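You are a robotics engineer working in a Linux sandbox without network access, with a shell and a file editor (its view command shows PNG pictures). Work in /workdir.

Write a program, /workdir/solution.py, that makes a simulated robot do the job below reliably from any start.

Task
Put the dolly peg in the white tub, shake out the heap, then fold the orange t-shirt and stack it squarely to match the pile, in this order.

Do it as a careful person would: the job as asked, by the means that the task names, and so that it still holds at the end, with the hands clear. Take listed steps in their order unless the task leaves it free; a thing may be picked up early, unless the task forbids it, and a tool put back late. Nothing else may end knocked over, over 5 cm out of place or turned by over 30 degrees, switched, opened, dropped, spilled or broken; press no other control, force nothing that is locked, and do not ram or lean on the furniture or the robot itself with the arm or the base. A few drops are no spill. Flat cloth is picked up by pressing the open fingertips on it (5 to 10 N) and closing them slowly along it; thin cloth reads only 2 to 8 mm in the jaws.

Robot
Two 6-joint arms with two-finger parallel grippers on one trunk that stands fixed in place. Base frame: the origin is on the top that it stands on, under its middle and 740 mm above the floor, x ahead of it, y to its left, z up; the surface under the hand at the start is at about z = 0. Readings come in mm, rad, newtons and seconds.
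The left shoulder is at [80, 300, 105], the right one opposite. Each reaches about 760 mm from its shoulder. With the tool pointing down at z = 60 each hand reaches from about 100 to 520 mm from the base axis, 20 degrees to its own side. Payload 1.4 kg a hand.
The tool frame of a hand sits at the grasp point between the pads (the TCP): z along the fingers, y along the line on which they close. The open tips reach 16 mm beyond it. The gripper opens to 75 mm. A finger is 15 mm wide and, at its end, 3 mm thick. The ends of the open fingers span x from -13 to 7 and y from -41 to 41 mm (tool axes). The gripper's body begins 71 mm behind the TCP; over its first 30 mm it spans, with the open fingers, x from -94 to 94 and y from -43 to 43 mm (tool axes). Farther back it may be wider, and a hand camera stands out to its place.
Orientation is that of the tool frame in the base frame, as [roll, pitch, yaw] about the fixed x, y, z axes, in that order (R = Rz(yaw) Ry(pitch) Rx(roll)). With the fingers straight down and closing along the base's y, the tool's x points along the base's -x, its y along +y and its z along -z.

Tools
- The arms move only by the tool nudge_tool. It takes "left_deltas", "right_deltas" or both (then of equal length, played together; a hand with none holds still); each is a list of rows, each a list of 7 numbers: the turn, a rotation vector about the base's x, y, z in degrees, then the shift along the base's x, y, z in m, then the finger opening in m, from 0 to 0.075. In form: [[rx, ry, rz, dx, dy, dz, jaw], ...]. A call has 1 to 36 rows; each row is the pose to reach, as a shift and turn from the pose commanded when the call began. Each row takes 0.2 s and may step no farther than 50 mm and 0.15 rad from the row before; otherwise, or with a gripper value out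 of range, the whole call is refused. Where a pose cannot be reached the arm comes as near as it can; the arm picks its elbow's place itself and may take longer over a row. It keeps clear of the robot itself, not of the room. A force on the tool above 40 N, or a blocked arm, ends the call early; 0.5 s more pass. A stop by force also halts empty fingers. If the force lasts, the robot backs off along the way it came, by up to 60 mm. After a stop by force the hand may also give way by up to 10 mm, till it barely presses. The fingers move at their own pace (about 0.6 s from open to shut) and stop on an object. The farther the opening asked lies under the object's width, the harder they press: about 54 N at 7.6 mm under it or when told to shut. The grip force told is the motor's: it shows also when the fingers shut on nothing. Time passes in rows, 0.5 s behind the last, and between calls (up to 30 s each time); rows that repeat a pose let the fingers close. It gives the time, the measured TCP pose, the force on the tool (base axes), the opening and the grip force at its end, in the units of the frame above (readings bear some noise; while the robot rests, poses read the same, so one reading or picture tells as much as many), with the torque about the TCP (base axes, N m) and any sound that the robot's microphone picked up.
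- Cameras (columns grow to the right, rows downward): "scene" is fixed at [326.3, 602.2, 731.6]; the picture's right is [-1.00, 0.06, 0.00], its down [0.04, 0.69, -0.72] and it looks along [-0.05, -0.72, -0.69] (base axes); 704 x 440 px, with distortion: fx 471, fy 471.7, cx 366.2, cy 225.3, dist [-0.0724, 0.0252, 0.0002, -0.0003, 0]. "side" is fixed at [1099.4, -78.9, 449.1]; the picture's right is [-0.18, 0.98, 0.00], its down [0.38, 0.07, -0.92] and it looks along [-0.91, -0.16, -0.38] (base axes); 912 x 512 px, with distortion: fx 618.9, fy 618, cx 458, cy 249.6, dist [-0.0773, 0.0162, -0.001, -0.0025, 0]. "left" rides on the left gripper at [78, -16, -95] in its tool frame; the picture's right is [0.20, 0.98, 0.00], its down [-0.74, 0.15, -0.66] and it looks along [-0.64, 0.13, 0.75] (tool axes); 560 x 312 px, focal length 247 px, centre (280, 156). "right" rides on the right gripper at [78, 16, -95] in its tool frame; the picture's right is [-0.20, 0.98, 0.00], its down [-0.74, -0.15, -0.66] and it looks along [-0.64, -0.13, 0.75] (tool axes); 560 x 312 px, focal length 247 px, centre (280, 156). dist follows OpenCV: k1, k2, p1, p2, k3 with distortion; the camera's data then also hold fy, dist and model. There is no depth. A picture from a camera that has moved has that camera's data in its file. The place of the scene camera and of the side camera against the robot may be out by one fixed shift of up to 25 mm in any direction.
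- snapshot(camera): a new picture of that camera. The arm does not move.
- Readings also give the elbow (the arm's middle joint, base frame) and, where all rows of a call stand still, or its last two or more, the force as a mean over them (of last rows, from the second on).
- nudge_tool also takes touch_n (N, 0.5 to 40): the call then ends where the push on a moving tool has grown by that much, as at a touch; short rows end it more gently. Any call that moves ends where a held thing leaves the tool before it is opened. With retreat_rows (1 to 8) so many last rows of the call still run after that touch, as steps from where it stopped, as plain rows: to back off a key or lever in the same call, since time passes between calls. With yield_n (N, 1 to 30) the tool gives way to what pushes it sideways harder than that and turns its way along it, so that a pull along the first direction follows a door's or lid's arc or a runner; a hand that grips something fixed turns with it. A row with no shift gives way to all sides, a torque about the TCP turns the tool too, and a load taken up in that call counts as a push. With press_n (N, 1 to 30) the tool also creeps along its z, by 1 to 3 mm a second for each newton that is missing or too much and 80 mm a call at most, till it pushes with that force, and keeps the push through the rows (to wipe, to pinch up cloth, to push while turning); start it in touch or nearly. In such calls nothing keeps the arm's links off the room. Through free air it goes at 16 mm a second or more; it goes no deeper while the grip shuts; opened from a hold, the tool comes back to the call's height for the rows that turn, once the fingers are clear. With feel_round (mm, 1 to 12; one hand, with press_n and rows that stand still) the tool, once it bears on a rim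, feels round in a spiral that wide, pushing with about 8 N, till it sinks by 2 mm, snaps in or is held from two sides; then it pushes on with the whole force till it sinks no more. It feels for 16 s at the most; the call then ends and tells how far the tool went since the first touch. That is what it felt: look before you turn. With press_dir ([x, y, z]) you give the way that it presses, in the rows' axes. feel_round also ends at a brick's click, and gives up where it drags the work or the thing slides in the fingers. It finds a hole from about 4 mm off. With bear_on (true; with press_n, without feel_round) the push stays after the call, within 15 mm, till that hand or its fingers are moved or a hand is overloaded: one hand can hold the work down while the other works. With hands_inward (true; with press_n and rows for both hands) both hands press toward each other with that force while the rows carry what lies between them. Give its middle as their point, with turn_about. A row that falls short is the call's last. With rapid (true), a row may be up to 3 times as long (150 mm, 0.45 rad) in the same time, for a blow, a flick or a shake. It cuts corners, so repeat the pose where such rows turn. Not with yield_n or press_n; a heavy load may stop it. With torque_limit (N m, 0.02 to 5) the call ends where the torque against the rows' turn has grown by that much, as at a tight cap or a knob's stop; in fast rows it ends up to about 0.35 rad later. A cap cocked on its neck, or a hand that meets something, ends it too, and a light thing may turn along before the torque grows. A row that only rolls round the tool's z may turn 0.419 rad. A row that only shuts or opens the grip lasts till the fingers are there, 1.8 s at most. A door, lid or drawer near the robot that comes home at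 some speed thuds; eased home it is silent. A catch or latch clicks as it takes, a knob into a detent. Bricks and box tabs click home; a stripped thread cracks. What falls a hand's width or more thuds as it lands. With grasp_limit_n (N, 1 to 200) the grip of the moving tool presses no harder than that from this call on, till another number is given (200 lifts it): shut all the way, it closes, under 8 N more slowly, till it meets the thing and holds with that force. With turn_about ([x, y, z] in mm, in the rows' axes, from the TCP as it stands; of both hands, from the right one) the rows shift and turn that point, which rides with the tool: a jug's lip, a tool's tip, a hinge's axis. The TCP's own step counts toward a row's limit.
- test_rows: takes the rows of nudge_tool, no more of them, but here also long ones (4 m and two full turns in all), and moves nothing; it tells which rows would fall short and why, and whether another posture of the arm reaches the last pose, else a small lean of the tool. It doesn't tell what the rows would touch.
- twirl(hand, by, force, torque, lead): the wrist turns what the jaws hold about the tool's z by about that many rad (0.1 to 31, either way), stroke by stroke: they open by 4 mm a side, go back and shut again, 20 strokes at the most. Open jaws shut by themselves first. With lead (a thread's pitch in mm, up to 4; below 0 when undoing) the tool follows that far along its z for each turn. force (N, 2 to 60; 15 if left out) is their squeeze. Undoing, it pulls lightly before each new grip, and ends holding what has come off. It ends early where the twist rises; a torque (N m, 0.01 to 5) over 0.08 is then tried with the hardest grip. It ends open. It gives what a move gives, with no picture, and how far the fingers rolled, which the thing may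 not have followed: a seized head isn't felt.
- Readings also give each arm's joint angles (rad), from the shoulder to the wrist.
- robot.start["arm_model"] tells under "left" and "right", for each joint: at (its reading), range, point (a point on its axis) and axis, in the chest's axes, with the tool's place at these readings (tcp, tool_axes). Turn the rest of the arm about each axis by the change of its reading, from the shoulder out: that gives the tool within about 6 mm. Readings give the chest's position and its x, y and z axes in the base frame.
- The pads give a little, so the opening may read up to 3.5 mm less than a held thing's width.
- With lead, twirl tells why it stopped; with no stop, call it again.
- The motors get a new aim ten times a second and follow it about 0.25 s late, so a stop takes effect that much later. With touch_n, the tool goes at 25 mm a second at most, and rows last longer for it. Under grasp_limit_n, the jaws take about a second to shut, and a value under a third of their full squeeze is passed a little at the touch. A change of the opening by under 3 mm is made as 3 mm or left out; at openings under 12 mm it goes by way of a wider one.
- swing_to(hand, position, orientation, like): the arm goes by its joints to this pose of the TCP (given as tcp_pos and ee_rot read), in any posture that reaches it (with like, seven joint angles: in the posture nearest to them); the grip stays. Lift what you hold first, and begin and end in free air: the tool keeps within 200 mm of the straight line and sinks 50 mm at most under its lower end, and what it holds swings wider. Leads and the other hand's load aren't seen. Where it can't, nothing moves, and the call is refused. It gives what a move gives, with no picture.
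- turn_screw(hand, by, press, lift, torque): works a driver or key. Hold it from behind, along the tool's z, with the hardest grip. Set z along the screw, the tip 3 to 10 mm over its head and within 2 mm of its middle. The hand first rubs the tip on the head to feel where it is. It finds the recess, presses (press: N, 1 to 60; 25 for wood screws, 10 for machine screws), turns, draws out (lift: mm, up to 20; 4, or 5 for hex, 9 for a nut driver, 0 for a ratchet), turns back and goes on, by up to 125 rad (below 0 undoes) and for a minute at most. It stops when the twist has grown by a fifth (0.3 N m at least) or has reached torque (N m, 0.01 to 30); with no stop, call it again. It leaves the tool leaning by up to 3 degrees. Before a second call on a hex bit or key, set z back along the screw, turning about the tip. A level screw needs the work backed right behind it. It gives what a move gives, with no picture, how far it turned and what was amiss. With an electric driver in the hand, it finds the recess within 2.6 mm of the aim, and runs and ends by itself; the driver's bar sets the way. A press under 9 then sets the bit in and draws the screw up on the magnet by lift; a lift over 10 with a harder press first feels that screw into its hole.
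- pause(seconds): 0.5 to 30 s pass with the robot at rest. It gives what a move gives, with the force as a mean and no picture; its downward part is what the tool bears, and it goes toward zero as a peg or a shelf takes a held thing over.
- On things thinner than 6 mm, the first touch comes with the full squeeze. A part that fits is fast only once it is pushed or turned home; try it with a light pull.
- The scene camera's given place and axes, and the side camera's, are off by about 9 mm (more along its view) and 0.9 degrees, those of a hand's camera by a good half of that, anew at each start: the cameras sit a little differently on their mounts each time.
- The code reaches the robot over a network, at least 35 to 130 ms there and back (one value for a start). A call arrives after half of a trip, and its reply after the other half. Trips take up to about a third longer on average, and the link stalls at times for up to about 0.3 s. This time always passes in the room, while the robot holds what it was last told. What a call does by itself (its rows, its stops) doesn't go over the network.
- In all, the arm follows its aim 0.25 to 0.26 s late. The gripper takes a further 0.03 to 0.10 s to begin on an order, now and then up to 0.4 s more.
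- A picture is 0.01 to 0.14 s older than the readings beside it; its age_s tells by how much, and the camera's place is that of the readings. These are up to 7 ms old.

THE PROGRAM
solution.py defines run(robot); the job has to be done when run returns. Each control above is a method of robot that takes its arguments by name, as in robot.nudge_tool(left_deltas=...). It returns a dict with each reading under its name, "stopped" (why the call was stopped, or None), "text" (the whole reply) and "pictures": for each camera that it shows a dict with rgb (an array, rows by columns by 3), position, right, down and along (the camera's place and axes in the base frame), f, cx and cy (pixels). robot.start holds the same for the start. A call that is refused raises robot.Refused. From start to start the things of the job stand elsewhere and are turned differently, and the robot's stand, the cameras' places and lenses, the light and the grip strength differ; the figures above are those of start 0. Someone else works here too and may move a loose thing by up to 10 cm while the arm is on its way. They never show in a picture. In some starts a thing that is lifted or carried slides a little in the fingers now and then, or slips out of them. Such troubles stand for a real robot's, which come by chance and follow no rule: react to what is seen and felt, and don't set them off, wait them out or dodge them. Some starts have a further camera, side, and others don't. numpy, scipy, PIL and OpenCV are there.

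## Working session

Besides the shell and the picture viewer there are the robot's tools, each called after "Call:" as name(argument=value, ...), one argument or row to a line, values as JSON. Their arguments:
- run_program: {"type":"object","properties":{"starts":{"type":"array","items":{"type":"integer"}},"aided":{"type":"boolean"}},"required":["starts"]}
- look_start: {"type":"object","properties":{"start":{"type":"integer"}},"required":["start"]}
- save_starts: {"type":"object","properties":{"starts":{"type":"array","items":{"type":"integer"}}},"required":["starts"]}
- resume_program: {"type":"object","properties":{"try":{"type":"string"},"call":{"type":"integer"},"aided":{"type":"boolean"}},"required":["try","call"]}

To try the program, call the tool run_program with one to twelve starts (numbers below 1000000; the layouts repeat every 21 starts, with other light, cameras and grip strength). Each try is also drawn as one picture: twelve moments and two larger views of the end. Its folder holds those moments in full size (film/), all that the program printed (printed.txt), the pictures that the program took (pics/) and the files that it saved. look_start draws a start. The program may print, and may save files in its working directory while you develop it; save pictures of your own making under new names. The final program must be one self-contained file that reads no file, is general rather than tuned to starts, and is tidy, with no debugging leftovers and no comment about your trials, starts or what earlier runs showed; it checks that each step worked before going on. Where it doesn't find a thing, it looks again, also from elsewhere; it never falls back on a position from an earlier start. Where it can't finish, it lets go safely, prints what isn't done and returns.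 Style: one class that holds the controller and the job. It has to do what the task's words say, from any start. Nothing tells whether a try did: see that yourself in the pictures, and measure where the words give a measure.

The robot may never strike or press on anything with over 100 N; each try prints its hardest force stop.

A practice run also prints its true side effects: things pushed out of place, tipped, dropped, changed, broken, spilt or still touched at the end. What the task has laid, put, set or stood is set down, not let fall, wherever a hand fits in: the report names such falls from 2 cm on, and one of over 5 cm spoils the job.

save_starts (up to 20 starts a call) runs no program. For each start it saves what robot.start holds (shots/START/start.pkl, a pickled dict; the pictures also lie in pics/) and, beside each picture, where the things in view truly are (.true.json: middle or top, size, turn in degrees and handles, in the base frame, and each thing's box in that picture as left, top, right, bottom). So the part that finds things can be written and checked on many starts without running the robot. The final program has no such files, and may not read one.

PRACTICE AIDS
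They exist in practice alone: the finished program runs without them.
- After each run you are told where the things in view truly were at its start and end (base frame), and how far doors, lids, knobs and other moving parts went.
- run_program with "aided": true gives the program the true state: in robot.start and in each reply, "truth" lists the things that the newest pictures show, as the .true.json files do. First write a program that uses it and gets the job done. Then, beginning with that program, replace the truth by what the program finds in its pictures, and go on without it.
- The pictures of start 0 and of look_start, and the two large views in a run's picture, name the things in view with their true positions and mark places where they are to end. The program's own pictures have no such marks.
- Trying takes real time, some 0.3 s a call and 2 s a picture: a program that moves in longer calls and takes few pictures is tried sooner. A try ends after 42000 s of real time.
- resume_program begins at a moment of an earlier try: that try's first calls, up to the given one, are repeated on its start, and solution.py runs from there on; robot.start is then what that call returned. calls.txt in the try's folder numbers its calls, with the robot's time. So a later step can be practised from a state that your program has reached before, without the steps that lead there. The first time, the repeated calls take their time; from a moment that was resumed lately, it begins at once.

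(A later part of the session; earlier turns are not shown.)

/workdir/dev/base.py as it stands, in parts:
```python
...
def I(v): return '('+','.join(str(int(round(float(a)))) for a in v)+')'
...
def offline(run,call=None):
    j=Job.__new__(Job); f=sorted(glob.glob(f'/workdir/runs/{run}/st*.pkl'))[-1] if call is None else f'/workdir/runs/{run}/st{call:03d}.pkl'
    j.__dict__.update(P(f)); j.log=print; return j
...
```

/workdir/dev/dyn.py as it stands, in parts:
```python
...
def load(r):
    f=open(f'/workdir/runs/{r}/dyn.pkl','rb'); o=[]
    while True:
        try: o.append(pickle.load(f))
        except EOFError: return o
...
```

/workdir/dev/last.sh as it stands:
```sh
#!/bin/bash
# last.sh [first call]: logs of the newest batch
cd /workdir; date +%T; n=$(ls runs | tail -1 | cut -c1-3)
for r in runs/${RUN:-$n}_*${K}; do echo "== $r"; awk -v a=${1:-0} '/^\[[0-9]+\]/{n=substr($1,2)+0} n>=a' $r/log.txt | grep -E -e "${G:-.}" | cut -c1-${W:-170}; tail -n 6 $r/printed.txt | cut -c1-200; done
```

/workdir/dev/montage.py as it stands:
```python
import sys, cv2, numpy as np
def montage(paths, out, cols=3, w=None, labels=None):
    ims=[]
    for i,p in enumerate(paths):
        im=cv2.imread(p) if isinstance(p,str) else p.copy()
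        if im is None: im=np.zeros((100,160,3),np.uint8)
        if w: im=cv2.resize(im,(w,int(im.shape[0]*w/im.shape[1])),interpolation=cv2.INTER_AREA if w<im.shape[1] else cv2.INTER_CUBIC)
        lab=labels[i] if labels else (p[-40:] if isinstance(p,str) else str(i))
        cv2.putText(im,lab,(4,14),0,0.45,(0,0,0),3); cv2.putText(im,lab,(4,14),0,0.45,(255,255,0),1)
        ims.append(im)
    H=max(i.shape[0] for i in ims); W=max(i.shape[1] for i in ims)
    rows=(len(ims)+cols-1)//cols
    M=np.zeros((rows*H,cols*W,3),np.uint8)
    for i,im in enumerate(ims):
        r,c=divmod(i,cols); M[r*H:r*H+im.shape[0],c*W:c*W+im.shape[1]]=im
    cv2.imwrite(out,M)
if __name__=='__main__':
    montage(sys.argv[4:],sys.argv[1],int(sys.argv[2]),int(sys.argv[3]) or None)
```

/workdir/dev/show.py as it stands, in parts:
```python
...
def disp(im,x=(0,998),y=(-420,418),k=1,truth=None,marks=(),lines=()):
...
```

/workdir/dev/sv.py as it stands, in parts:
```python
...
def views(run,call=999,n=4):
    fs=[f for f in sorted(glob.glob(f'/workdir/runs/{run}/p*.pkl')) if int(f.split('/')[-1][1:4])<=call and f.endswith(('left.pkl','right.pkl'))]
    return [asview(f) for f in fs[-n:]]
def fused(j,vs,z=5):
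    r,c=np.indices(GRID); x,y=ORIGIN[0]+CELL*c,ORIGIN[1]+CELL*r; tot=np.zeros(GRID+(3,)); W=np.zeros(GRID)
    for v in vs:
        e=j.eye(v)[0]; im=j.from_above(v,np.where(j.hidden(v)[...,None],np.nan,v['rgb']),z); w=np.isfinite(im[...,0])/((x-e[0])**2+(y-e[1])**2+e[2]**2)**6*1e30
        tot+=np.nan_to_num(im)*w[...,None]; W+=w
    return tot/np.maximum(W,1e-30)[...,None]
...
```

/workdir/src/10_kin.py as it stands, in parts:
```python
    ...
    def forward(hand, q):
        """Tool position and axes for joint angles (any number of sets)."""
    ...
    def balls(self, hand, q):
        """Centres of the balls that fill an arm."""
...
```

```bash
cd /workdir; W=230 G="LOOK|MISHAP|out of reach|stopp|>" dev/last.sh 1 | grep -v "^  File\|^    [a-z~]" | cut -c1-230
```

```text
02:26:24
== runs/025_start0
LOOK hem None up False
LOOK hem ['(450,256)', '(446,-64)'] up False
MISHAP the cloth is not in the fingers
LOOK hem None up False
LOOK hem None up False
LOOK hem None up False
139 the cloth is not in the fingers
== runs/025_start1
LOOK hem None up False
LOOK hem None up False
LOOK hem None up False
LOOK hem None up False
LOOK hem ['(498,212)', '(502,-104)'] up False
MISHAP the cloth is not in the fingers
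212 the cloth is not in the fingers
== runs/025_start12
LOOK hem None up False
LOOK hem ['(488,196)', '(464,-122)'] up False
== runs/025_start17
LOOK hem None up False
LOOK hem None up False
[111] pinch<take_tips t=130/764 stopped in row 3 (right hand): the held thing left the tool; the commanded pose is now the measured one |l (190,279,18) e(0,0,0) F(0,0,1) w=16.3 |r (225,-157,14) e(0,0,0) F(0,1,1) w=14.1
     > stopped in row 3 (right hand): the held thing left the tool; the commanded pose is now the measured one
MISHAP a move was cut short
LOOK hem None up False
LOOK hem None up False
[155] pinch<take_tips t=193/1083 stopped in row 4 (right hand): the held thing left the tool; the commanded pose is now the measured one |l (192,249,18) e(0,0,0) F(0,0,1) w=8.4 |r (204,-207,14) e(0,0,0) F(0,1,3) w=8.4
     > stopped in row 4 (right hand): the held thing left the tool; the commanded pose is now the measured one
MISHAP a move was cut short
LOOK hem None up False
[174] pinch<take_tips t=216/1154 stopped in row 3 (right hand): the held thing left the tool; the commanded pose is now the measured one |l (181,254,19) e(0,0,0) F(0,0,0) w=15.6 |r (201,-212,14) e(0,0,0) F(0,0,3) w=16.0
     > stopped in row 3 (right hand): the held thing left the tool; the commanded pose is now the measured one
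MISHAP a move was cut short
111 a move was cut short
155 a move was cut short
174 a move was cut short
== runs/025_start2
LOOK hem None up False
LOOK hem ['(454,218)', '(474,-94)'] up False
== runs/025_start4
LOOK hem None up False
     > left hand out of reach, approached as far as the arm can: row 1 (row 1: the arm can't take that pose from this posture; short by 0.0 mm and 0.052 rad)
MISHAP a move was cut short
LOOK hem ['(468,238)', '(502,-70)'] up True
     > left hand out of reach, approached as far as the arm can: row 25 (row 25: the arm would meet the robot's body; short by 5.0 mm and 0.0 rad)
MISHAP a move was cut short
     > left hand out of reach, approached as far as the arm can: row 1 (row 1: the arm would meet the robot's body; short by 32.0 mm and 0.017 rad)
         ~~~~~~~~^^^^^^^^^^^^^^^^^^^^^
base.Mishap: a move was cut short
== runs/025_start5
LOOK hem None up False
LOOK hem ['(450,252)', '(444,-66)'] up False
MISHAP the cloth is not in the fingers
LOOK hem ['(556,-8)', '(278,-60)'] up False
138 the cloth is not in the fingers
== runs/025_start7
LOOK hem None up False
LOOK hem ['(492,210)', '(434,-106)'] up False
MISHAP the cloth is not in the fingers
LOOK hem ['(546,0)', '(240,-54)'] up False
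166 the cloth is not in the fingers
```

```bash
cd /workdir; cat > dev/looks.py <<'E'
"""looks.py run... : all surveys of runs, one row a run"""
import sys; sys.path.insert(0,'/workdir/dev')
from sv import *
import re
k=float(os.environ.get('S',0.75)); X=eval(os.environ.get('X','(60,680)')); Y=eval(os.environ.get('Y','(-280,400)')); first=int(os.environ.get('F',0)); last=int(os.environ.get('L',9999))
ims,names=[],[]
for run in sys.argv[1:]:
    j=offline(run); c=[int(m) for m in re.findall(r'^\[(\d+)\] (?:send<)?survey',open(f'/workdir/runs/{run}/log.txt').read(),re.M)]
    for a,b in zip(c,c[1:]):
        if b-a==3 and first<=b<=last:
            vs=views(run,b+2); ims.append(disp(fused(j,vs),X,Y,k,vs[-1]['truth'] if os.environ.get('T') else None)); names.append(f'{run}:{b+2}')
montage(ims,'/workdir/view/a.png',min(len(ims),max(1,1650//ims[0].shape[1])),None,names)
E
python3 dev/looks.py 025_start0 025_start1 025_start2 025_start5 025_start7 025_start12 025_start17 025_start4; grep -E "^\[(7[0-9]|8[0-9]|9[0-9]|1[0-3][0-9])\]" runs/025_start0/log.txt | cut -c1-170
```

```text
[70] press<pinch t=73/222  |l (325,-146,26) e(0,-1,20) F(2,-5,10) w=40.5
[71] pinch<take_heap t=80/385  |l (328,-151,26) e(3,-6,20) F(-2,2,4) w=6.8
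[72] pinch<take_heap t=82/406  |l (325,-144,54) e(-1,2,13) F(-2,6,-3) w=3.4
[73] take_heap t=84/431  |l (385,42,58) e(0,0,-8) F(4,-4,1) w=3.4
[74] take_heap t=86/458  |r (342,-215,303) e(3,-2,-3) F(1,-2,2) w=0.0
[76] pinch<take_heap t=89/501  |r (274,-163,67) e(1,0,-3) F(1,0,1) w=74.8
[78] pinch<take_heap t=90/520  |r (278,-161,48) e(2,-1,-2) F(1,1,1) w=39.8
[79] touch_down<pinch t=92/542  |r (273,-164,18) e(-4,-3,11) F(-3,-4,21) w=39.8
[80] press<pinch t=93/553  |r (273,-164,19) e(-4,-3,9) F(-1,-2,10) w=39.8
[81] pinch<take_heap t=95/586  |r (273,-160,19) e(-3,0,9) F(0,0,7) w=2.4
[82] pinch<take_heap t=96/599  |r (276,-160,41) e(-1,1,1) F(0,1,-1) w=2.4
[83] hang<shake_out t=98/632  |l (308,198,434) e(-11,8,0) F(-3,1,-4) w=3.1 |r (324,-55,437) e(1,0,4) F(-2,-2,-4) w=2.4
[84] stretch<hang t=99/643  |l (312,208,434) e(-7,4,0) F(0,-1,1) w=3.1 |r (323,-66,427) e(0,1,-6) F(2,2,5) w=2.4
[85] stretch<hang t=100/654  |l (315,219,436) e(-4,3,2) F(1,-2,2) w=3.1 |r (323,-80,428) e(0,1,-5) F(1,2,4) w=2.4
[86] stretch<hang t=101/665  |l (315,231,434) e(-4,1,1) F(1,-2,-2) w=3.1 |r (322,-93,430) e(0,1,-3) F(1,2,4) w=2.4
[87] stretch<hang t=102/678  |l (315,242,429) e(-4,0,-5) F(1,-1,5) w=3.1 |r (321,-105,428) e(-2,2,-5) F(2,4,5) w=2.4
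[88] stretch<hang t=102/688  |l (317,256,434) e(-2,1,0) F(-1,-3,-6) w=3.1 |r (324,-118,426) e(1,1,-7) F(0,2,1) w=2.4
[89] stretch<hang t=103/698  |l (320,268,430) e(1,0,-4) F(0,-3,-6) w=3.1 |r (322,-131,425) e(-1,1,-8) F(0,1,-1) w=2.4
[90] stretch<hang t=105/709  |l (315,279,434) e(-4,-2,0) F(1,-1,3) w=3.1 |r (320,-145,431) e(-2,1,-2) F(0,1,2) w=2.4
[91] stretch<hang t=106/720  |l (321,292,429) e(2,-2,-5) F(0,-4,-5) w=3.1 |r (319,-155,431) e(-3,3,-2) F(0,3,-4) w=2.4
[92] stretch<hang t=106/731  |l (312,299,431) e(-7,-8,-2) F(1,-2,4) w=3.1 |r (319,-166,431) e(-3,5,-2) F(0,3,5) w=2.4
[93] stretch<hang t=107/740  |l (319,309,431) e(0,-11,-3) F(1,-6,-5) w=3.1 |r (320,-173,432) e(-3,12,-1) F(0,5,-5) w=2.4
[94] shake<hang t=109/763  |l (321,308,432) e(2,-12,-2) F(-1,-3,-4) w=3.1 |r (324,-173,432) e(1,12,-1) F(-1,6,-5) w=2.4
[96] shake_out t=115/829  |l (205,287,22) e(4,-9,2) F(1,-4,3) w=2.7 |r (210,-183,23) e(8,12,3) F(3,1,1) w=2.4
[97] release<shake_out t=117/843  |l (205,292,21) e(4,-4,1) F(0,-1,2) w=44.9 |r (210,-192,20) e(9,4,0) F(3,1,0) w=45.6
[98] release<shake_out t=118/851  |l (201,292,76) e(1,-4,1) F(-1,-2,-2) w=44.9 |r (204,-197,76) e(3,-1,1) F(0,-2,-3) w=45.6
[100] rise<survey t=119/853  |l (199,295,173) e(-2,-1,3) F(-1,1,-2) w=44.9 |r (204,-197,173) e(3,-1,3) F(1,-2,-2) w=45.6
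[101] survey t=123/856  |l (338,248,358) e(3,2,-2) F(0,-2,-2) w=0.0 |r (337,-114,335) e(2,1,-3) F(-3,2,-3) w=0.0
[104] survey t=124/858  |l (384,229,308) e(-1,0,-3) F(-2,0,-4) w=0.0 |r (340,-212,308) e(2,1,2) F(0,1,-1) w=0.0
[107] pinch<take_hem t=129/862  |l (433,246,69) e(2,0,-2) F(0,0,2) w=75.1 |r (427,-52,67) e(0,2,-4) F(0,1,1) w=75.1
[110] pinch<take_hem t=130/865  |l (430,245,50) e(2,-1,0) F(1,0,1) w=36.4 |r (428,-51,50) e(0,3,-1) F(0,0,2) w=36.0
[111] touch_down<pinch t=132/871  |l (427,246,19) e(-1,-1,11) F(1,0,12) w=36.0 |r (427,-52,22) e(-1,2,14) F(2,2,12) w=36.0
[112] press<pinch t=133/876  |l (428,246,19) e(0,0,11) F(1,0,10) w=36.4 |r (427,-52,21) e(-1,2,13) F(1,2,13) w=36.0
[113] pinch<take_hem t=135/898  |l (435,245,19) e(6,-1,11) F(1,0,8) w=3.1 |r (432,-49,21) e(4,5,13) F(0,1,9) w=2.7
[114] pinch<take_hem t=136/906  |l (431,246,37) e(3,0,-4) F(1,0,-1) w=3.1 |r (432,-50,39) e(4,4,-2) F(-1,1,0) w=2.7
[115] hang<change_hands t=138/930  |l (303,222,470) e(-15,3,7) F(-2,1,-4) w=3.1 |r (315,-87,469) e(-6,-4,7) F(-2,-1,-1) w=2.4
[116] stretch<hang t=139/936  |l (308,231,468) e(-11,0,6) F(0,-2,1) w=3.1 |r (320,-93,453) e(-1,3,-9) F(1,3,4) w=2.4
[117] stretch<hang t=140/942  |l (313,239,462) e(-5,-6,0) F(-1,-4,-5) w=3.1 |r (320,-100,457) e(-1,8,-5) F(2,4,5) w=2.4
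[118] stretch<hang t=141/949  |l (311,244,462) e(-7,-14,-1) F(0,-5,5) w=3.1 |r (317,-108,455) e(-5,13,-7) F(0,6,5) w=2.4
[119] shake<hang t=143/968  |l (321,241,458) e(3,-17,-5) F(-1,-4,-5) w=3.1 |r (322,-110,459) e(0,12,-3) F(-2,3,-6) w=2.4
[121] change_hands<spread t=148/1010  |l (531,6,43) e(-11,-2,20) F(-7,5,2) w=3.1 |r (205,-3,26) e(12,3,3) F(5,2,1) w=2.0
[122] release<change_hands t=150/1024  |l (539,2,31) e(-3,-5,7) F(1,-1,2) w=44.9 |r (200,3,26) e(7,9,3) F(3,3,2) w=45.2
[123] release<change_hands t=152/1032  |l (538,4,69) e(-4,-3,-9) F(0,0,-1) w=44.9 |r (198,-3,81) e(5,4,3) F(0,-1,-1) w=45.2
[124] rise<survey t=153/1034  |l (543,5,178) e(1,-3,8) F(2,0,0) w=44.9 |r (195,-3,175) e(2,3,5) F(0,0,-2) w=45.2
[125] survey<change_hands t=157/1037  |l (329,244,358) e(-6,-2,-2) F(1,0,3) w=0.0 |r (333,-115,336) e(-1,1,-2) F(1,0,-1) w=0.0
[128] survey<change_hands t=159/1039  |l (385,230,307) e(0,1,-4) F(-3,0,-4) w=0.0 |r (340,-212,307) e(1,1,1) F(0,2,-1) w=0.0
[131] pinch<take_hem t=164/1045  |l (262,-7,67) e(0,0,-3) F(-1,0,1) w=75.1 |r (519,25,68) e(-1,3,-2) F(0,1,1) w=75.1
[134] pinch<take_hem t=166/1048  |l (268,-24,51) e(1,0,0) F(0,1,2) w=36.0 |r (519,23,52) e(-3,0,3) F(-7,-5,-2) w=36.0
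[135] touch_down<pinch t=167/1057  |l (278,-40,34) e(11,-16,26) F(-2,1,8) w=35.7 |r (531,28,28) e(9,5,21) F(1,3,8) w=36.0
[136] press<pinch t=168/1064  |l (278,-40,34) e(11,-16,23) F(0,1,5) w=35.7 |r (532,28,27) e(9,5,25) F(0,0,9) w=36.0
[137] pinch<take_hem t=171/1089  |l (273,-31,26) e(5,-7,15) F(1,0,2) w=0.0 |r (533,28,23) e(10,5,21) F(-1,-1,8) w=1.7
[138] pinch<take_hem t=172/1098  |l (267,-24,41) e(-1,-1,1) F(-1,-1,-2) w=0.0 |r (523,24,42) e(0,0,3) F(-4,-2,-1) w=1.7
```

View /workdir/view/a.png

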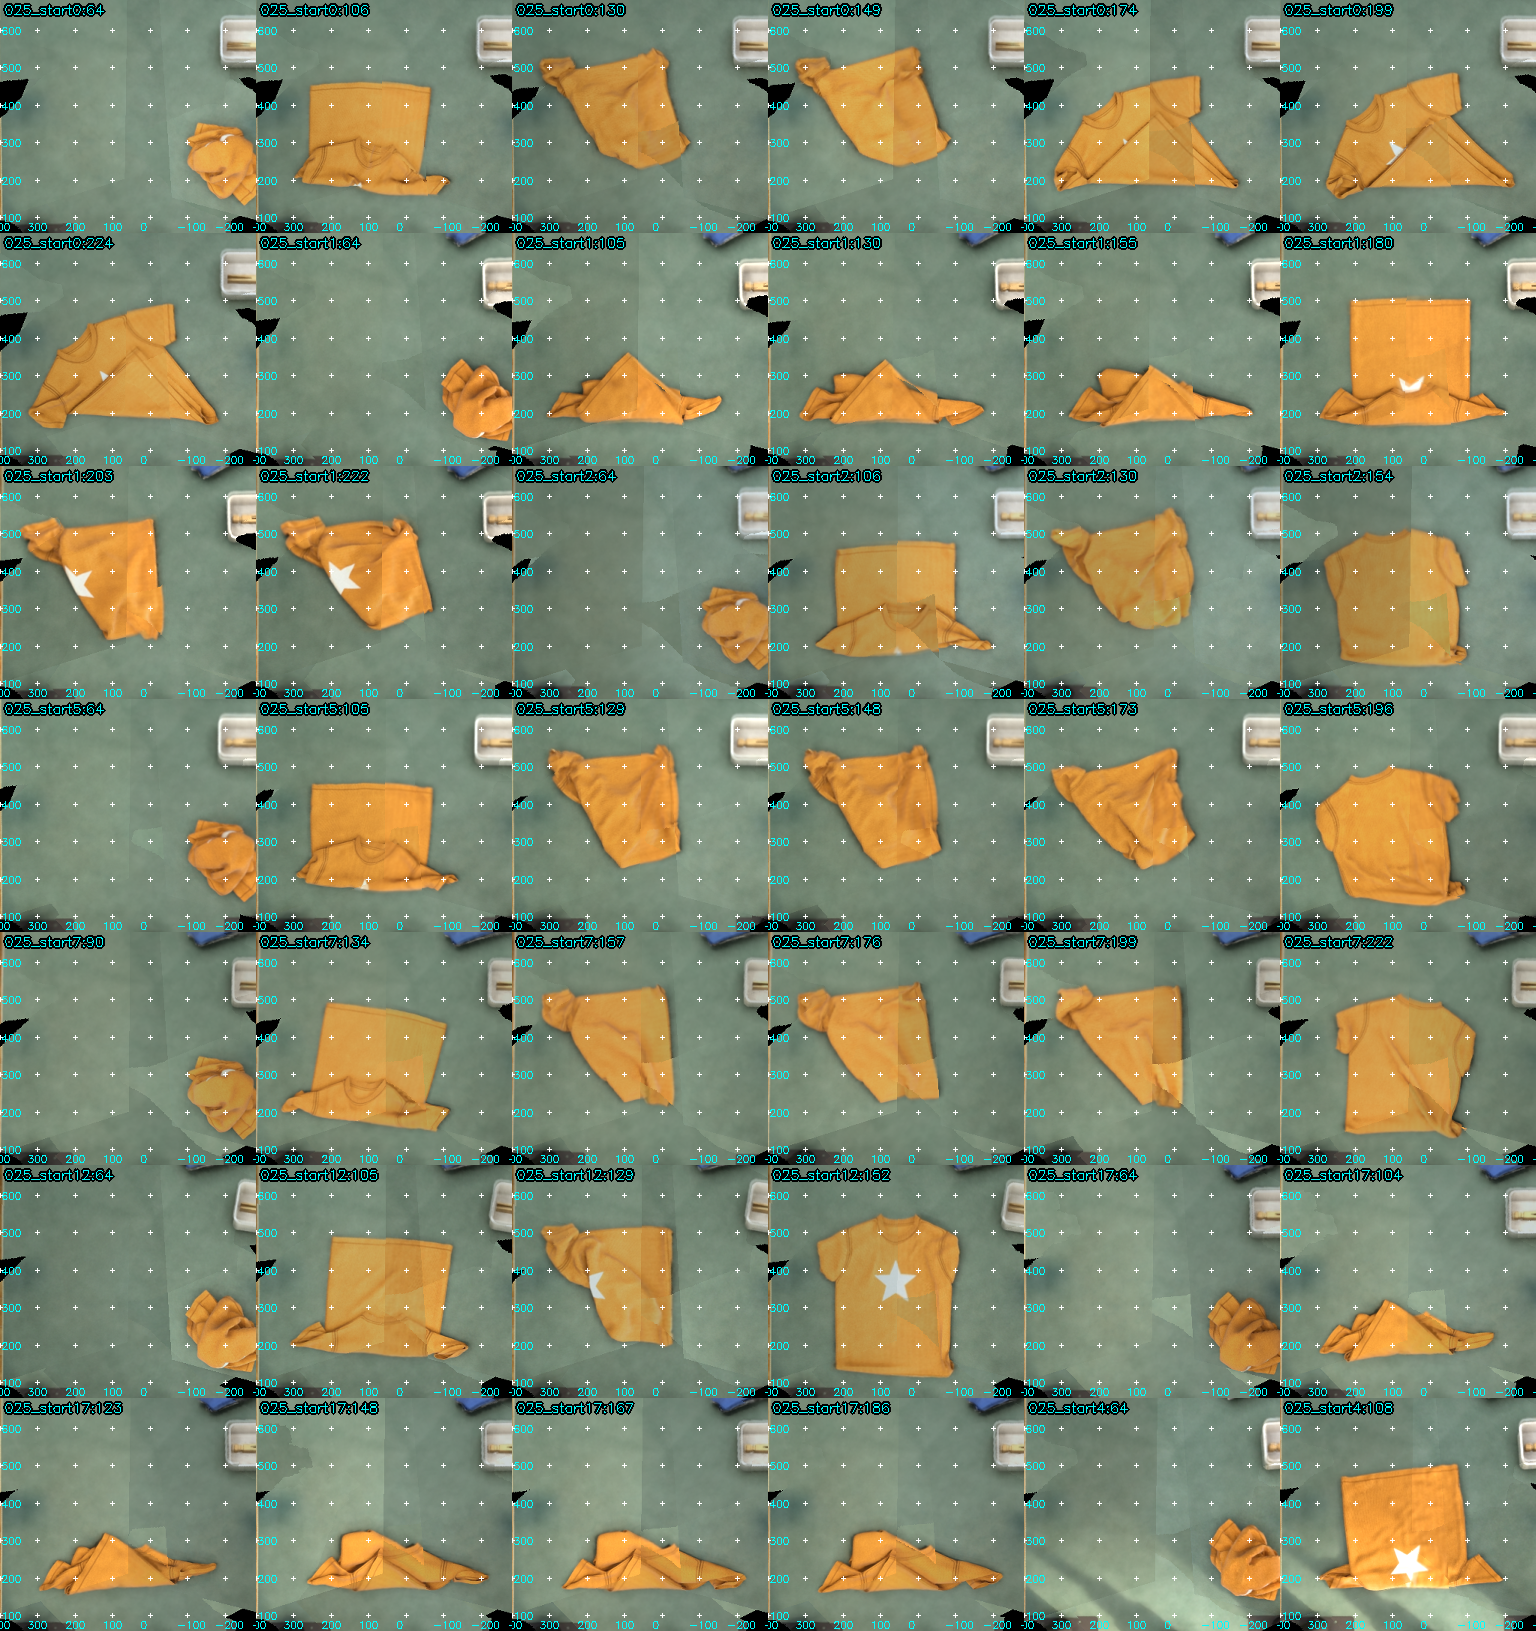

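```bash
cd /workdir; awk '/^\[9[3-9]\]|^\[10[0-3]\]|^\[12[1-9]\]/{p=1;print;next} /^\[/{p=0} p&&/>/' runs/025_start4/log.txt | cut -c1-220; python3 - <<'E'
import sys; sys.path.insert(0,'dev')
from base import *
f=open('runs/025_start4/dyn.pkl','rb')
while True:
    try: n,d=pickle.load(f)
    except EOFError: break
    if n in(96,97,98,99,123,124,125,126,127) and 'left' in d: print(n,d['left'][0],d['left'][1])
E
tail -12 runs/025_start4/calls.txt | cut -c1-200
```

```text
[93] shake<hang t=103/618  |l (318,331,432) e(-1,-11,-1) F(-1,-2,-4) w=2.4 |r (324,-199,433) e(1,8,-1) F(0,3,-5) w=3.1
[95] shake_out t=109/671  |l (208,314,23) e(7,-6,3) F(2,-4,4) w=2.4 |r (205,-212,22) e(4,8,1) F(2,1,1) w=3.1
[96] release<shake_out t=111/688  |l (209,311,24) e(0,0,0) F(0,-1,0) w=14.6 |r (206,-217,19) e(0,0,0) F(3,0,0) w=15.0
     > left hand out of reach, approached as far as the arm can: row 1 (row 1: the arm can't take that pose from this posture; short by 0.0 mm and 0.052 rad)
[98] release<put_down t=113/694  |l (209,311,24) e(0,0,0) F(0,1,0) w=44.5 |r (206,-217,20) e(0,0,0) F(3,0,1) w=45.2
[99] release<put_down t=114/695  |l (206,322,74) e(-3,11,-5) F(0,-2,-2) w=44.5 |r (208,-217,76) e(1,0,2) F(1,-1,-1) w=45.2
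[100] rise<survey t=115/696  |l (203,324,167) e(-6,13,-3) F(-2,1,-1) w=44.5 |r (207,-218,173) e(0,0,3) F(-1,0,-2) w=45.2
[101] swing_to time_s: 115.5 left_tcp_pos: [196.8, 303.1, 166.5] left_ee_rot: [2.831, 0.279, 1.578] left_contact_force: [-1.3, 0.9, -2.2] left_wrist_torque: [-0.03, 0.02, -0.07] left_grip_width: 44.5 left_gripper_fo
[102] swing_to time_s: 116.3 left_tcp_pos: [196.6, 304.3, 166.3] left_ee_rot: [2.836, 0.278, 1.601] left_contact_force: [-0.6, 2.1, -3.1] left_wrist_torque: [-0.01, 0.03, -0.04] left_grip_width: 44.5 left_gripper_fo
[103] survey t=120/700  |l (337,248,358) e(3,2,-2) F(-1,-2,-3) w=0.0 |r (336,-115,335) e(1,0,-3) F(-2,0,-2) w=0.0
[121] shake<hang t=141/832  |l (319,235,460) e(0,-16,-2) F(-1,-5,-4) w=2.7 |r (321,-100,462) e(0,14,0) F(-2,4,-5) w=3.1
[123] spread t=148/888  |l (165,230,29) e(0,0,0) F(1,0,2) w=2.7 |r (157,-86,29) e(0,0,0) F(2,4,0) w=2.7
     > left hand out of reach, approached as far as the arm can: row 25 (row 25: the arm would meet the robot's body; short by 5.0 mm and 0.0 rad)
[125] put_down t=149/901  |l (164,227,23) e(0,-2,0) F(1,2,12) w=2.7 |r (157,-85,24) e(1,1,0) F(-1,0,7) w=2.7
[126] release<put_down t=151/917  |l (156,228,23) e(-9,-2,0) F(-5,0,17) w=44.5 |r (156,-85,23) e(0,1,-1) F(0,1,4) w=44.5
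[127] release<put_down t=151/924  |l (155,228,23) e(0,0,0) F(-3,-3,10) w=44.9 |r (154,-96,45) e(0,0,0) F(1,-1,-2) w=44.5
     > left hand out of reach, approached as far as the arm can: row 1 (row 1: the arm would meet the robot's body; short by 32.0 mm and 0.017 rad)
96 [-0.18 -0.4   2.54  1.08  1.18 -1.77] [-0.18 -0.4   2.54  1.08  1.18 -1.77]
98 [-0.18 -0.4   2.54  1.08  1.18 -1.77] [-0.18 -0.4   2.54  1.08  1.18 -1.77]
99 [-0.18 -0.46  2.33  1.35  1.18 -1.77] [-0.26 -0.46  2.37  1.32  1.18 -1.84]
123 [ 0.39 -0.64  2.63  1.04  1.14 -1.19] [ 0.39 -0.64  2.63  1.04  1.14 -1.19]
125 [ 0.48 -0.62  2.67  0.96  1.23 -1.06] [ 0.47 -0.63  2.66  0.98  1.2  -1.05]
126 [ 0.48 -0.62  2.67  0.96  1.23 -1.06] [ 0.49 -0.64  2.65  1.    1.19 -1.02]
127 [ 0.49 -0.64  2.65  1.01  1.19 -1.02] [ 0.49 -0.64  2.65  1.01  1.19 -1.02]
116 133.7 s nudge_tool
117 136.1 s nudge_tool
118 137.0 s nudge_tool
119 137.7 s nudge_tool
120 138.6 s nudge_tool
121 141.1 s nudge_tool
122 141.2 s snapshot
123 147.8 s nudge_tool
124 147.9 s snapshot
125 149.0 s nudge_tool
126 150.6 s nudge_tool
127 151.3 s nudge_tool
```

```bash
cd /workdir; python3 - <<'E'
import sys; sys.path.insert(0,'dev')
from base import *
j=offline('025_start4')
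def rep(h,q,tag):
    b=j.balls(h,q); s=SIDE[h]
    base=np.array([[60,300*s,35.]]); 
    d=np.linalg.norm(b[:13,None]-b[None,-3:],axis=-1)-RADII[:13,None]-RADII[-3:]
    d2=np.linalg.norm(b[:13]-base,axis=-1)-RADII[:13]-55
    d3=np.linalg.norm(b[:9,None]-b[None,13:17],axis=-1)-RADII[:9,None]-RADII[13:17]
    print(tag,h,q,I(j.forward(h,q)[0]),'upper',round(d.min()),np.unravel_index(d.argmin(),d.shape),'base',round(d2.min()),d2.argmin(),'fore',round(d3.min()),np.unravel_index(d3.argmin(),d3.shape))
f=open('runs/025_start4/dyn.pkl','rb')
while True:
    try: n,d=pickle.load(f)
    except EOFError: break
    if n in(95,96,123,125,126,127) and 'left' in d: rep('left',d['left'][0],f'{n} cmd'); rep('left',d['left'][1],f'{n} read')
print()
for r in sorted(glob.glob('runs/025_*')):
    f=open(r+'/dyn.pkl','rb'); L=[]
    while True:
        try: n,d=pickle.load(f)
        except EOFError: break
        for h in d:
            b=j.balls(h,d[h][0]); g=j.gap(b[:13],b[-3:],RADII[:13],RADII[-3:]); L.append((g,n,h,d[h][0]))
    for g,n,h,q in sorted(L,key=lambda a:a[0])[:2]: rep(h,q,f'{r} {n}')
E
python3 -c "
import pickle; s=pickle.load(open('/workdir/shots/4/start.pkl','rb')); print({k:(v if k!='left' else v) for k,v in s['arm_model'].items() if k=='left'})" | cut -c1-1200
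```

```text
95 cmd left [-0.2  -0.4   2.56  1.07  1.24 -1.79] (201,316,16) upper 15 (np.int64(3), np.int64(2)) base 58 3 fore 78 (np.int64(5), np.int64(0))
95 read left [-0.19 -0.39  2.54  1.08  1.19 -1.77] (207,306,22) upper 20 (np.int64(3), np.int64(2)) base 65 3 fore 77 (np.int64(5), np.int64(0))
96 cmd left [-0.18 -0.4   2.54  1.08  1.18 -1.77] (207,303,22) upper 20 (np.int64(3), np.int64(2)) base 65 3 fore 77 (np.int64(5), np.int64(0))
96 read left [-0.18 -0.4   2.54  1.08  1.18 -1.77] (207,303,22) upper 20 (np.int64(3), np.int64(2)) base 65 3 fore 77 (np.int64(5), np.int64(0))
123 cmd left [ 0.39 -0.64  2.63  1.04  1.14 -1.19] (160,224,28) upper 16 (np.int64(3), np.int64(2)) base 49 6 fore 79 (np.int64(5), np.int64(0))
123 read left [ 0.39 -0.64  2.63  1.04  1.14 -1.19] (160,224,28) upper 16 (np.int64(3), np.int64(2)) base 49 6 fore 79 (np.int64(5), np.int64(0))
125 cmd left [ 0.48 -0.62  2.67  0.96  1.23 -1.06] (159,226,16) upper 16 (np.int64(7), np.int64(2)) base 42 6 fore 83 (np.int64(5), np.int64(0))
125 read left [ 0.47 -0.63  2.66  0.98  1.2  -1.05] (158,222,21) upper 14 (np.int64(7), np.int64(2)) base 39 6 fore 82 (np.int64(5), np.int64(0))
126 cmd left [ 0.48 -0.62  2.67  0.96  1.23 -1.06] (159,226,16) upper 16 (np.int64(7), np.int64(2)) base 42 6 fore 83 (np.int64(5), np.int64(0))
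126 read left [ 0.49 -0.64  2.65  1.    1.19 -1.02] (150,222,22) upper 9 (np.int64(7), np.int64(2)) base 35 6 fore 81 (np.int64(5), np.int64(0))
127 cmd left [ 0.49 -0.64  2.65  1.01  1.19 -1.02] (149,223,22) upper 9 (np.int64(7), np.int64(2)) base 35 6 fore 81 (np.int64(5), np.int64(0))
127 read left [ 0.49 -0.64  2.65  1.01  1.19 -1.02] (149,223,22) upper 9 (np.int64(7), np.int64(2)) base 35 6 fore 81 (np.int64(5), np.int64(0))

runs/025_start0 179 right [ 0.91  0.01  2.34  0.82  1.54 -0.6 ] (195,-157,-1) upper 24 (np.int64(6), np.int64(2)) base 62 6 fore 87 (np.int64(8), np.int64(0))
runs/025_start0 82 right [ 0.51 -0.18  2.31  0.68  1.37 -0.49] (274,-166,44) upper 27 (np.int64(6), np.int64(2)) base 63 6 fore 96 (np.int64(5), np.int64(0))
runs/025_start1 79 right [ 0.59 -0.15  2.47  0.76  1.58 -0.52] (220,-222,1) upper -4 (np.int64(6), np.int64(2)) base 34 6 fore 89 (np.int64(8), np.int64(0))
runs/025_start1 80 right [ 0.59 -0.19  2.42  0.85  1.58 -0.52] (222,-221,21) upper -1 (np.int64(6), np.int64(2)) base 47 6 fore 84 (np.int64(8), np.int64(0))
runs/025_start12 79 right [ 0.54 -0.17  2.48  0.74  1.47 -0.63] (221,-214,0) upper 9 (np.int64(6), np.int64(2)) base 38 6 fore 93 (np.int64(8), np.int64(0))
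runs/025_start12 80 right [ 0.54 -0.21  2.43  0.82  1.47 -0.63] (223,-213,19) upper 10 (np.int64(6), np.int64(2)) base 49 6 fore 89 (np.int64(8), np.int64(0))
runs/025_start17 79 right [ 0.6  -0.14  2.44  0.8   1.59 -0.52] (219,-221,5) upper -2 (np.int64(6), np.int64(2)) base 40 6 fore 86 (np.int64(8), np.int64(0))
runs/025_start17 80 right [ 0.6  -0.16  2.41  0.86  1.59 -0.52] (218,-221,17) upper 0 (np.int64(6), np.int64(2)) base 48 6 fore 83 (np.int64(8), np.int64(0))
runs/025_start2 144 right [ 1.15 -0.12  2.36  0.67  1.4  -0.38] (145,-83,19) upper 7 (np.int64(6), np.int64(2)) base 41 6 fore 95 (np.int64(8), np.int64(0))
runs/025_start2 145 right [ 1.15 -0.12  2.36  0.67  1.4  -0.38] (145,-83,19) upper 7 (np.int64(6), np.int64(2)) base 41 6 fore 95 (np.int64(8), np.int64(0))
runs/025_start4 127 right [ 1.14 -0.21  2.33  0.8   1.49 -0.39] (155,-103,43) upper -2 (np.int64(6), np.int64(2)) base 49 6 fore 87 (np.int64(8), np.int64(0))
runs/025_start4 79 right [ 0.53 -0.11  2.44  0.76  1.57 -0.5 ] (230,-226,1) upper -2 (np.int64(6), np.int64(2)) base 36 6 fore 89 (np.int64(8), np.int64(0))
runs/025_start5 186 left [ 0.65 -0.6   2.64  0.93  1.31 -0.84] (155,213,20) upper 5 (np.int64(7), np.int64(2)) base 30 6 fore 85 (np.int64(5), np.int64(0))
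runs/025_start5 187 left [ 0.65 -0.6   2.64  0.93  1.31 -0.84] (155,213,20) upper 5 (np.int64(7), np.int64(2)) base 30 6 fore 85 (np.int64(5), np.int64(0))
runs/025_start7 212 left [ 0.54 -0.63  2.65  0.98  1.26 -0.98] (156,224,21) upper 12 (np.int64(7), np.int64(2)) base 40 6 fore 82 (np.int64(5), np.int64(0))
runs/025_start7 213 left [ 0.54 -0.63  2.65  0.98  1.26 -0.98] (156,224,21) upper 12 (np.int64(7), np.int64(2)) base 40 6 fore 82 (np.int64(5), np.int64(0))
{'left': {'at': [0.0096, 0.4379, 0.0, 1.33657, 1.37619, 1.55474, 0.01588], 'range': [[-2.58309, 3.01942], [-1.53589, 2.05949], [0.0, 0.0], [0.03491, 3.05433], [-1.53589, 1.53589], [0.03491, 3.10669], [-2.05949, 2.05949]], 'point': [[60.0, 300.0, -40.9], [80.0, 299.8, 0.0], [80.0, 299.8, 0.0], [191.9, 298.7, 239.1], [444.0, 296.3, 248.4], [482.8, 296.0, 174.0], [443.0, 295.8, 139.1]], 'axis': [[0.0, 0.0, -1.0], [0.0095, 1.0, 0.0], [0.0, 0.0, 0.0], [0.0095, 1.0, 0.0], [0.0095, 1.0, 0.0], [0.9999, -0.0095, -0.0089], [0.009, 0.016, 0.9998]], 'slides': [False, False, False, False, False, False, False], 'tcp': [397.8, 293.4, 8.5], 'tool_axes': [[-0.9999, -0.0064, 0.0091], [-0.0065, 0.9999, -0.0159], [-0.009, -0.016, -0.9998]]}}
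```

```bash
cd /workdir; python3 - <<'E'
import sys,glob,cv2; sys.path.insert(0,'dev')
from montage import montage
fs=[]
for r in('17','1','12'): fs+=sorted(glob.glob(f'runs/025_start{r}/film/*'))[2:6]
print(fs, cv2.imread(fs[0]).shape)
fs=[sorted(glob.glob(f'runs/025_start{r}/p*scene.png'))[i] for r,i in(('17',0),('17',2),('1',0),('1',2),('1',4),('1',6),('12',0),('4',0))]
montage([cv2.resize(cv2.imread(f)[0:400,150:560],None,fx=1,fy=1) for f in fs],'view/a.png',4,None,[f[5:-4] for f in fs])
E
grep -E "^\[(6[5-9]|7[0-9]|8[0-3])\]" runs/025_start17/log.txt | cut -c1-170
```

```text
['runs/025_start17/film/02_36s.png', 'runs/025_start17/film/03_53s.png', 'runs/025_start17/film/04_71s.png', 'runs/025_start17/film/05_91s.png', 'runs/025_start1/film/02_39s.png', 'runs/025_start1/film/03_61s.png', 'runs/025_start1/film/04_89s.png', 'runs/025_start1/film/05_109s.png', 'runs/025_start12/film/02_36s.png', 'runs/025_start12/film/03_50s.png', 'runs/025_start12/film/04_67s.png', 'runs/025_start12/film/05_90s.png'] (400, 640, 3)
[65] take_heap t=65/85  |r (229,-366,338) e(-4,7,2) F(0,0,-3) w=0.0
[66] pinch<take_heap t=70/97  |l (323,-144,69) e(-1,4,-2) F(-3,6,-2) w=74.9
[68] pinch<take_heap t=71/121  |l (323,-151,53) e(-2,2,2) F(-4,8,-2) w=39.9
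[69] touch_down<pinch t=73/169  |l (326,-154,26) e(0,-1,19) F(1,-6,7) w=39.9
[70] press<pinch t=74/192  |l (325,-153,25) e(0,-1,20) F(0,-7,8) w=39.9
[71] pinch<take_heap t=76/249  |l (328,-155,25) e(2,-2,19) F(1,-4,6) w=3.0
[72] pinch<take_heap t=77/263  |l (328,-159,60) e(2,-6,19) F(-1,4,1) w=3.0
[73] take_heap t=79/286  |l (373,30,60) e(0,1,-6) F(3,-4,1) w=3.0
[74] take_heap t=81/312  |r (343,-214,301) e(5,-1,-5) F(0,-1,3) w=0.0
[76] pinch<take_heap t=85/354  |r (209,-216,69) e(2,1,-2) F(-1,0,2) w=74.9
[78] pinch<take_heap t=86/373  |r (208,-223,50) e(1,1,-1) F(0,0,2) w=39.5
[79] touch_down<pinch t=88/392  |r (206,-226,15) e(-1,-2,7) F(-2,2,12) w=39.5
[80] press<pinch t=88/401  |r (206,-226,16) e(-1,-2,5) F(-2,3,7) w=39.5
[81] pinch<take_heap t=91/437  |r (210,-228,16) e(3,-4,5) F(-1,1,3) w=3.0
[82] pinch<take_heap t=92/448  |r (215,-224,41) e(8,0,0) F(-1,1,-1) w=3.0
[83] hang<shake_out t=95/496  |l (306,233,436) e(-12,4,2) F(-1,0,-4) w=3.0 |r (323,-96,428) e(1,-2,-5) F(-1,-1,-6) w=3.0
```

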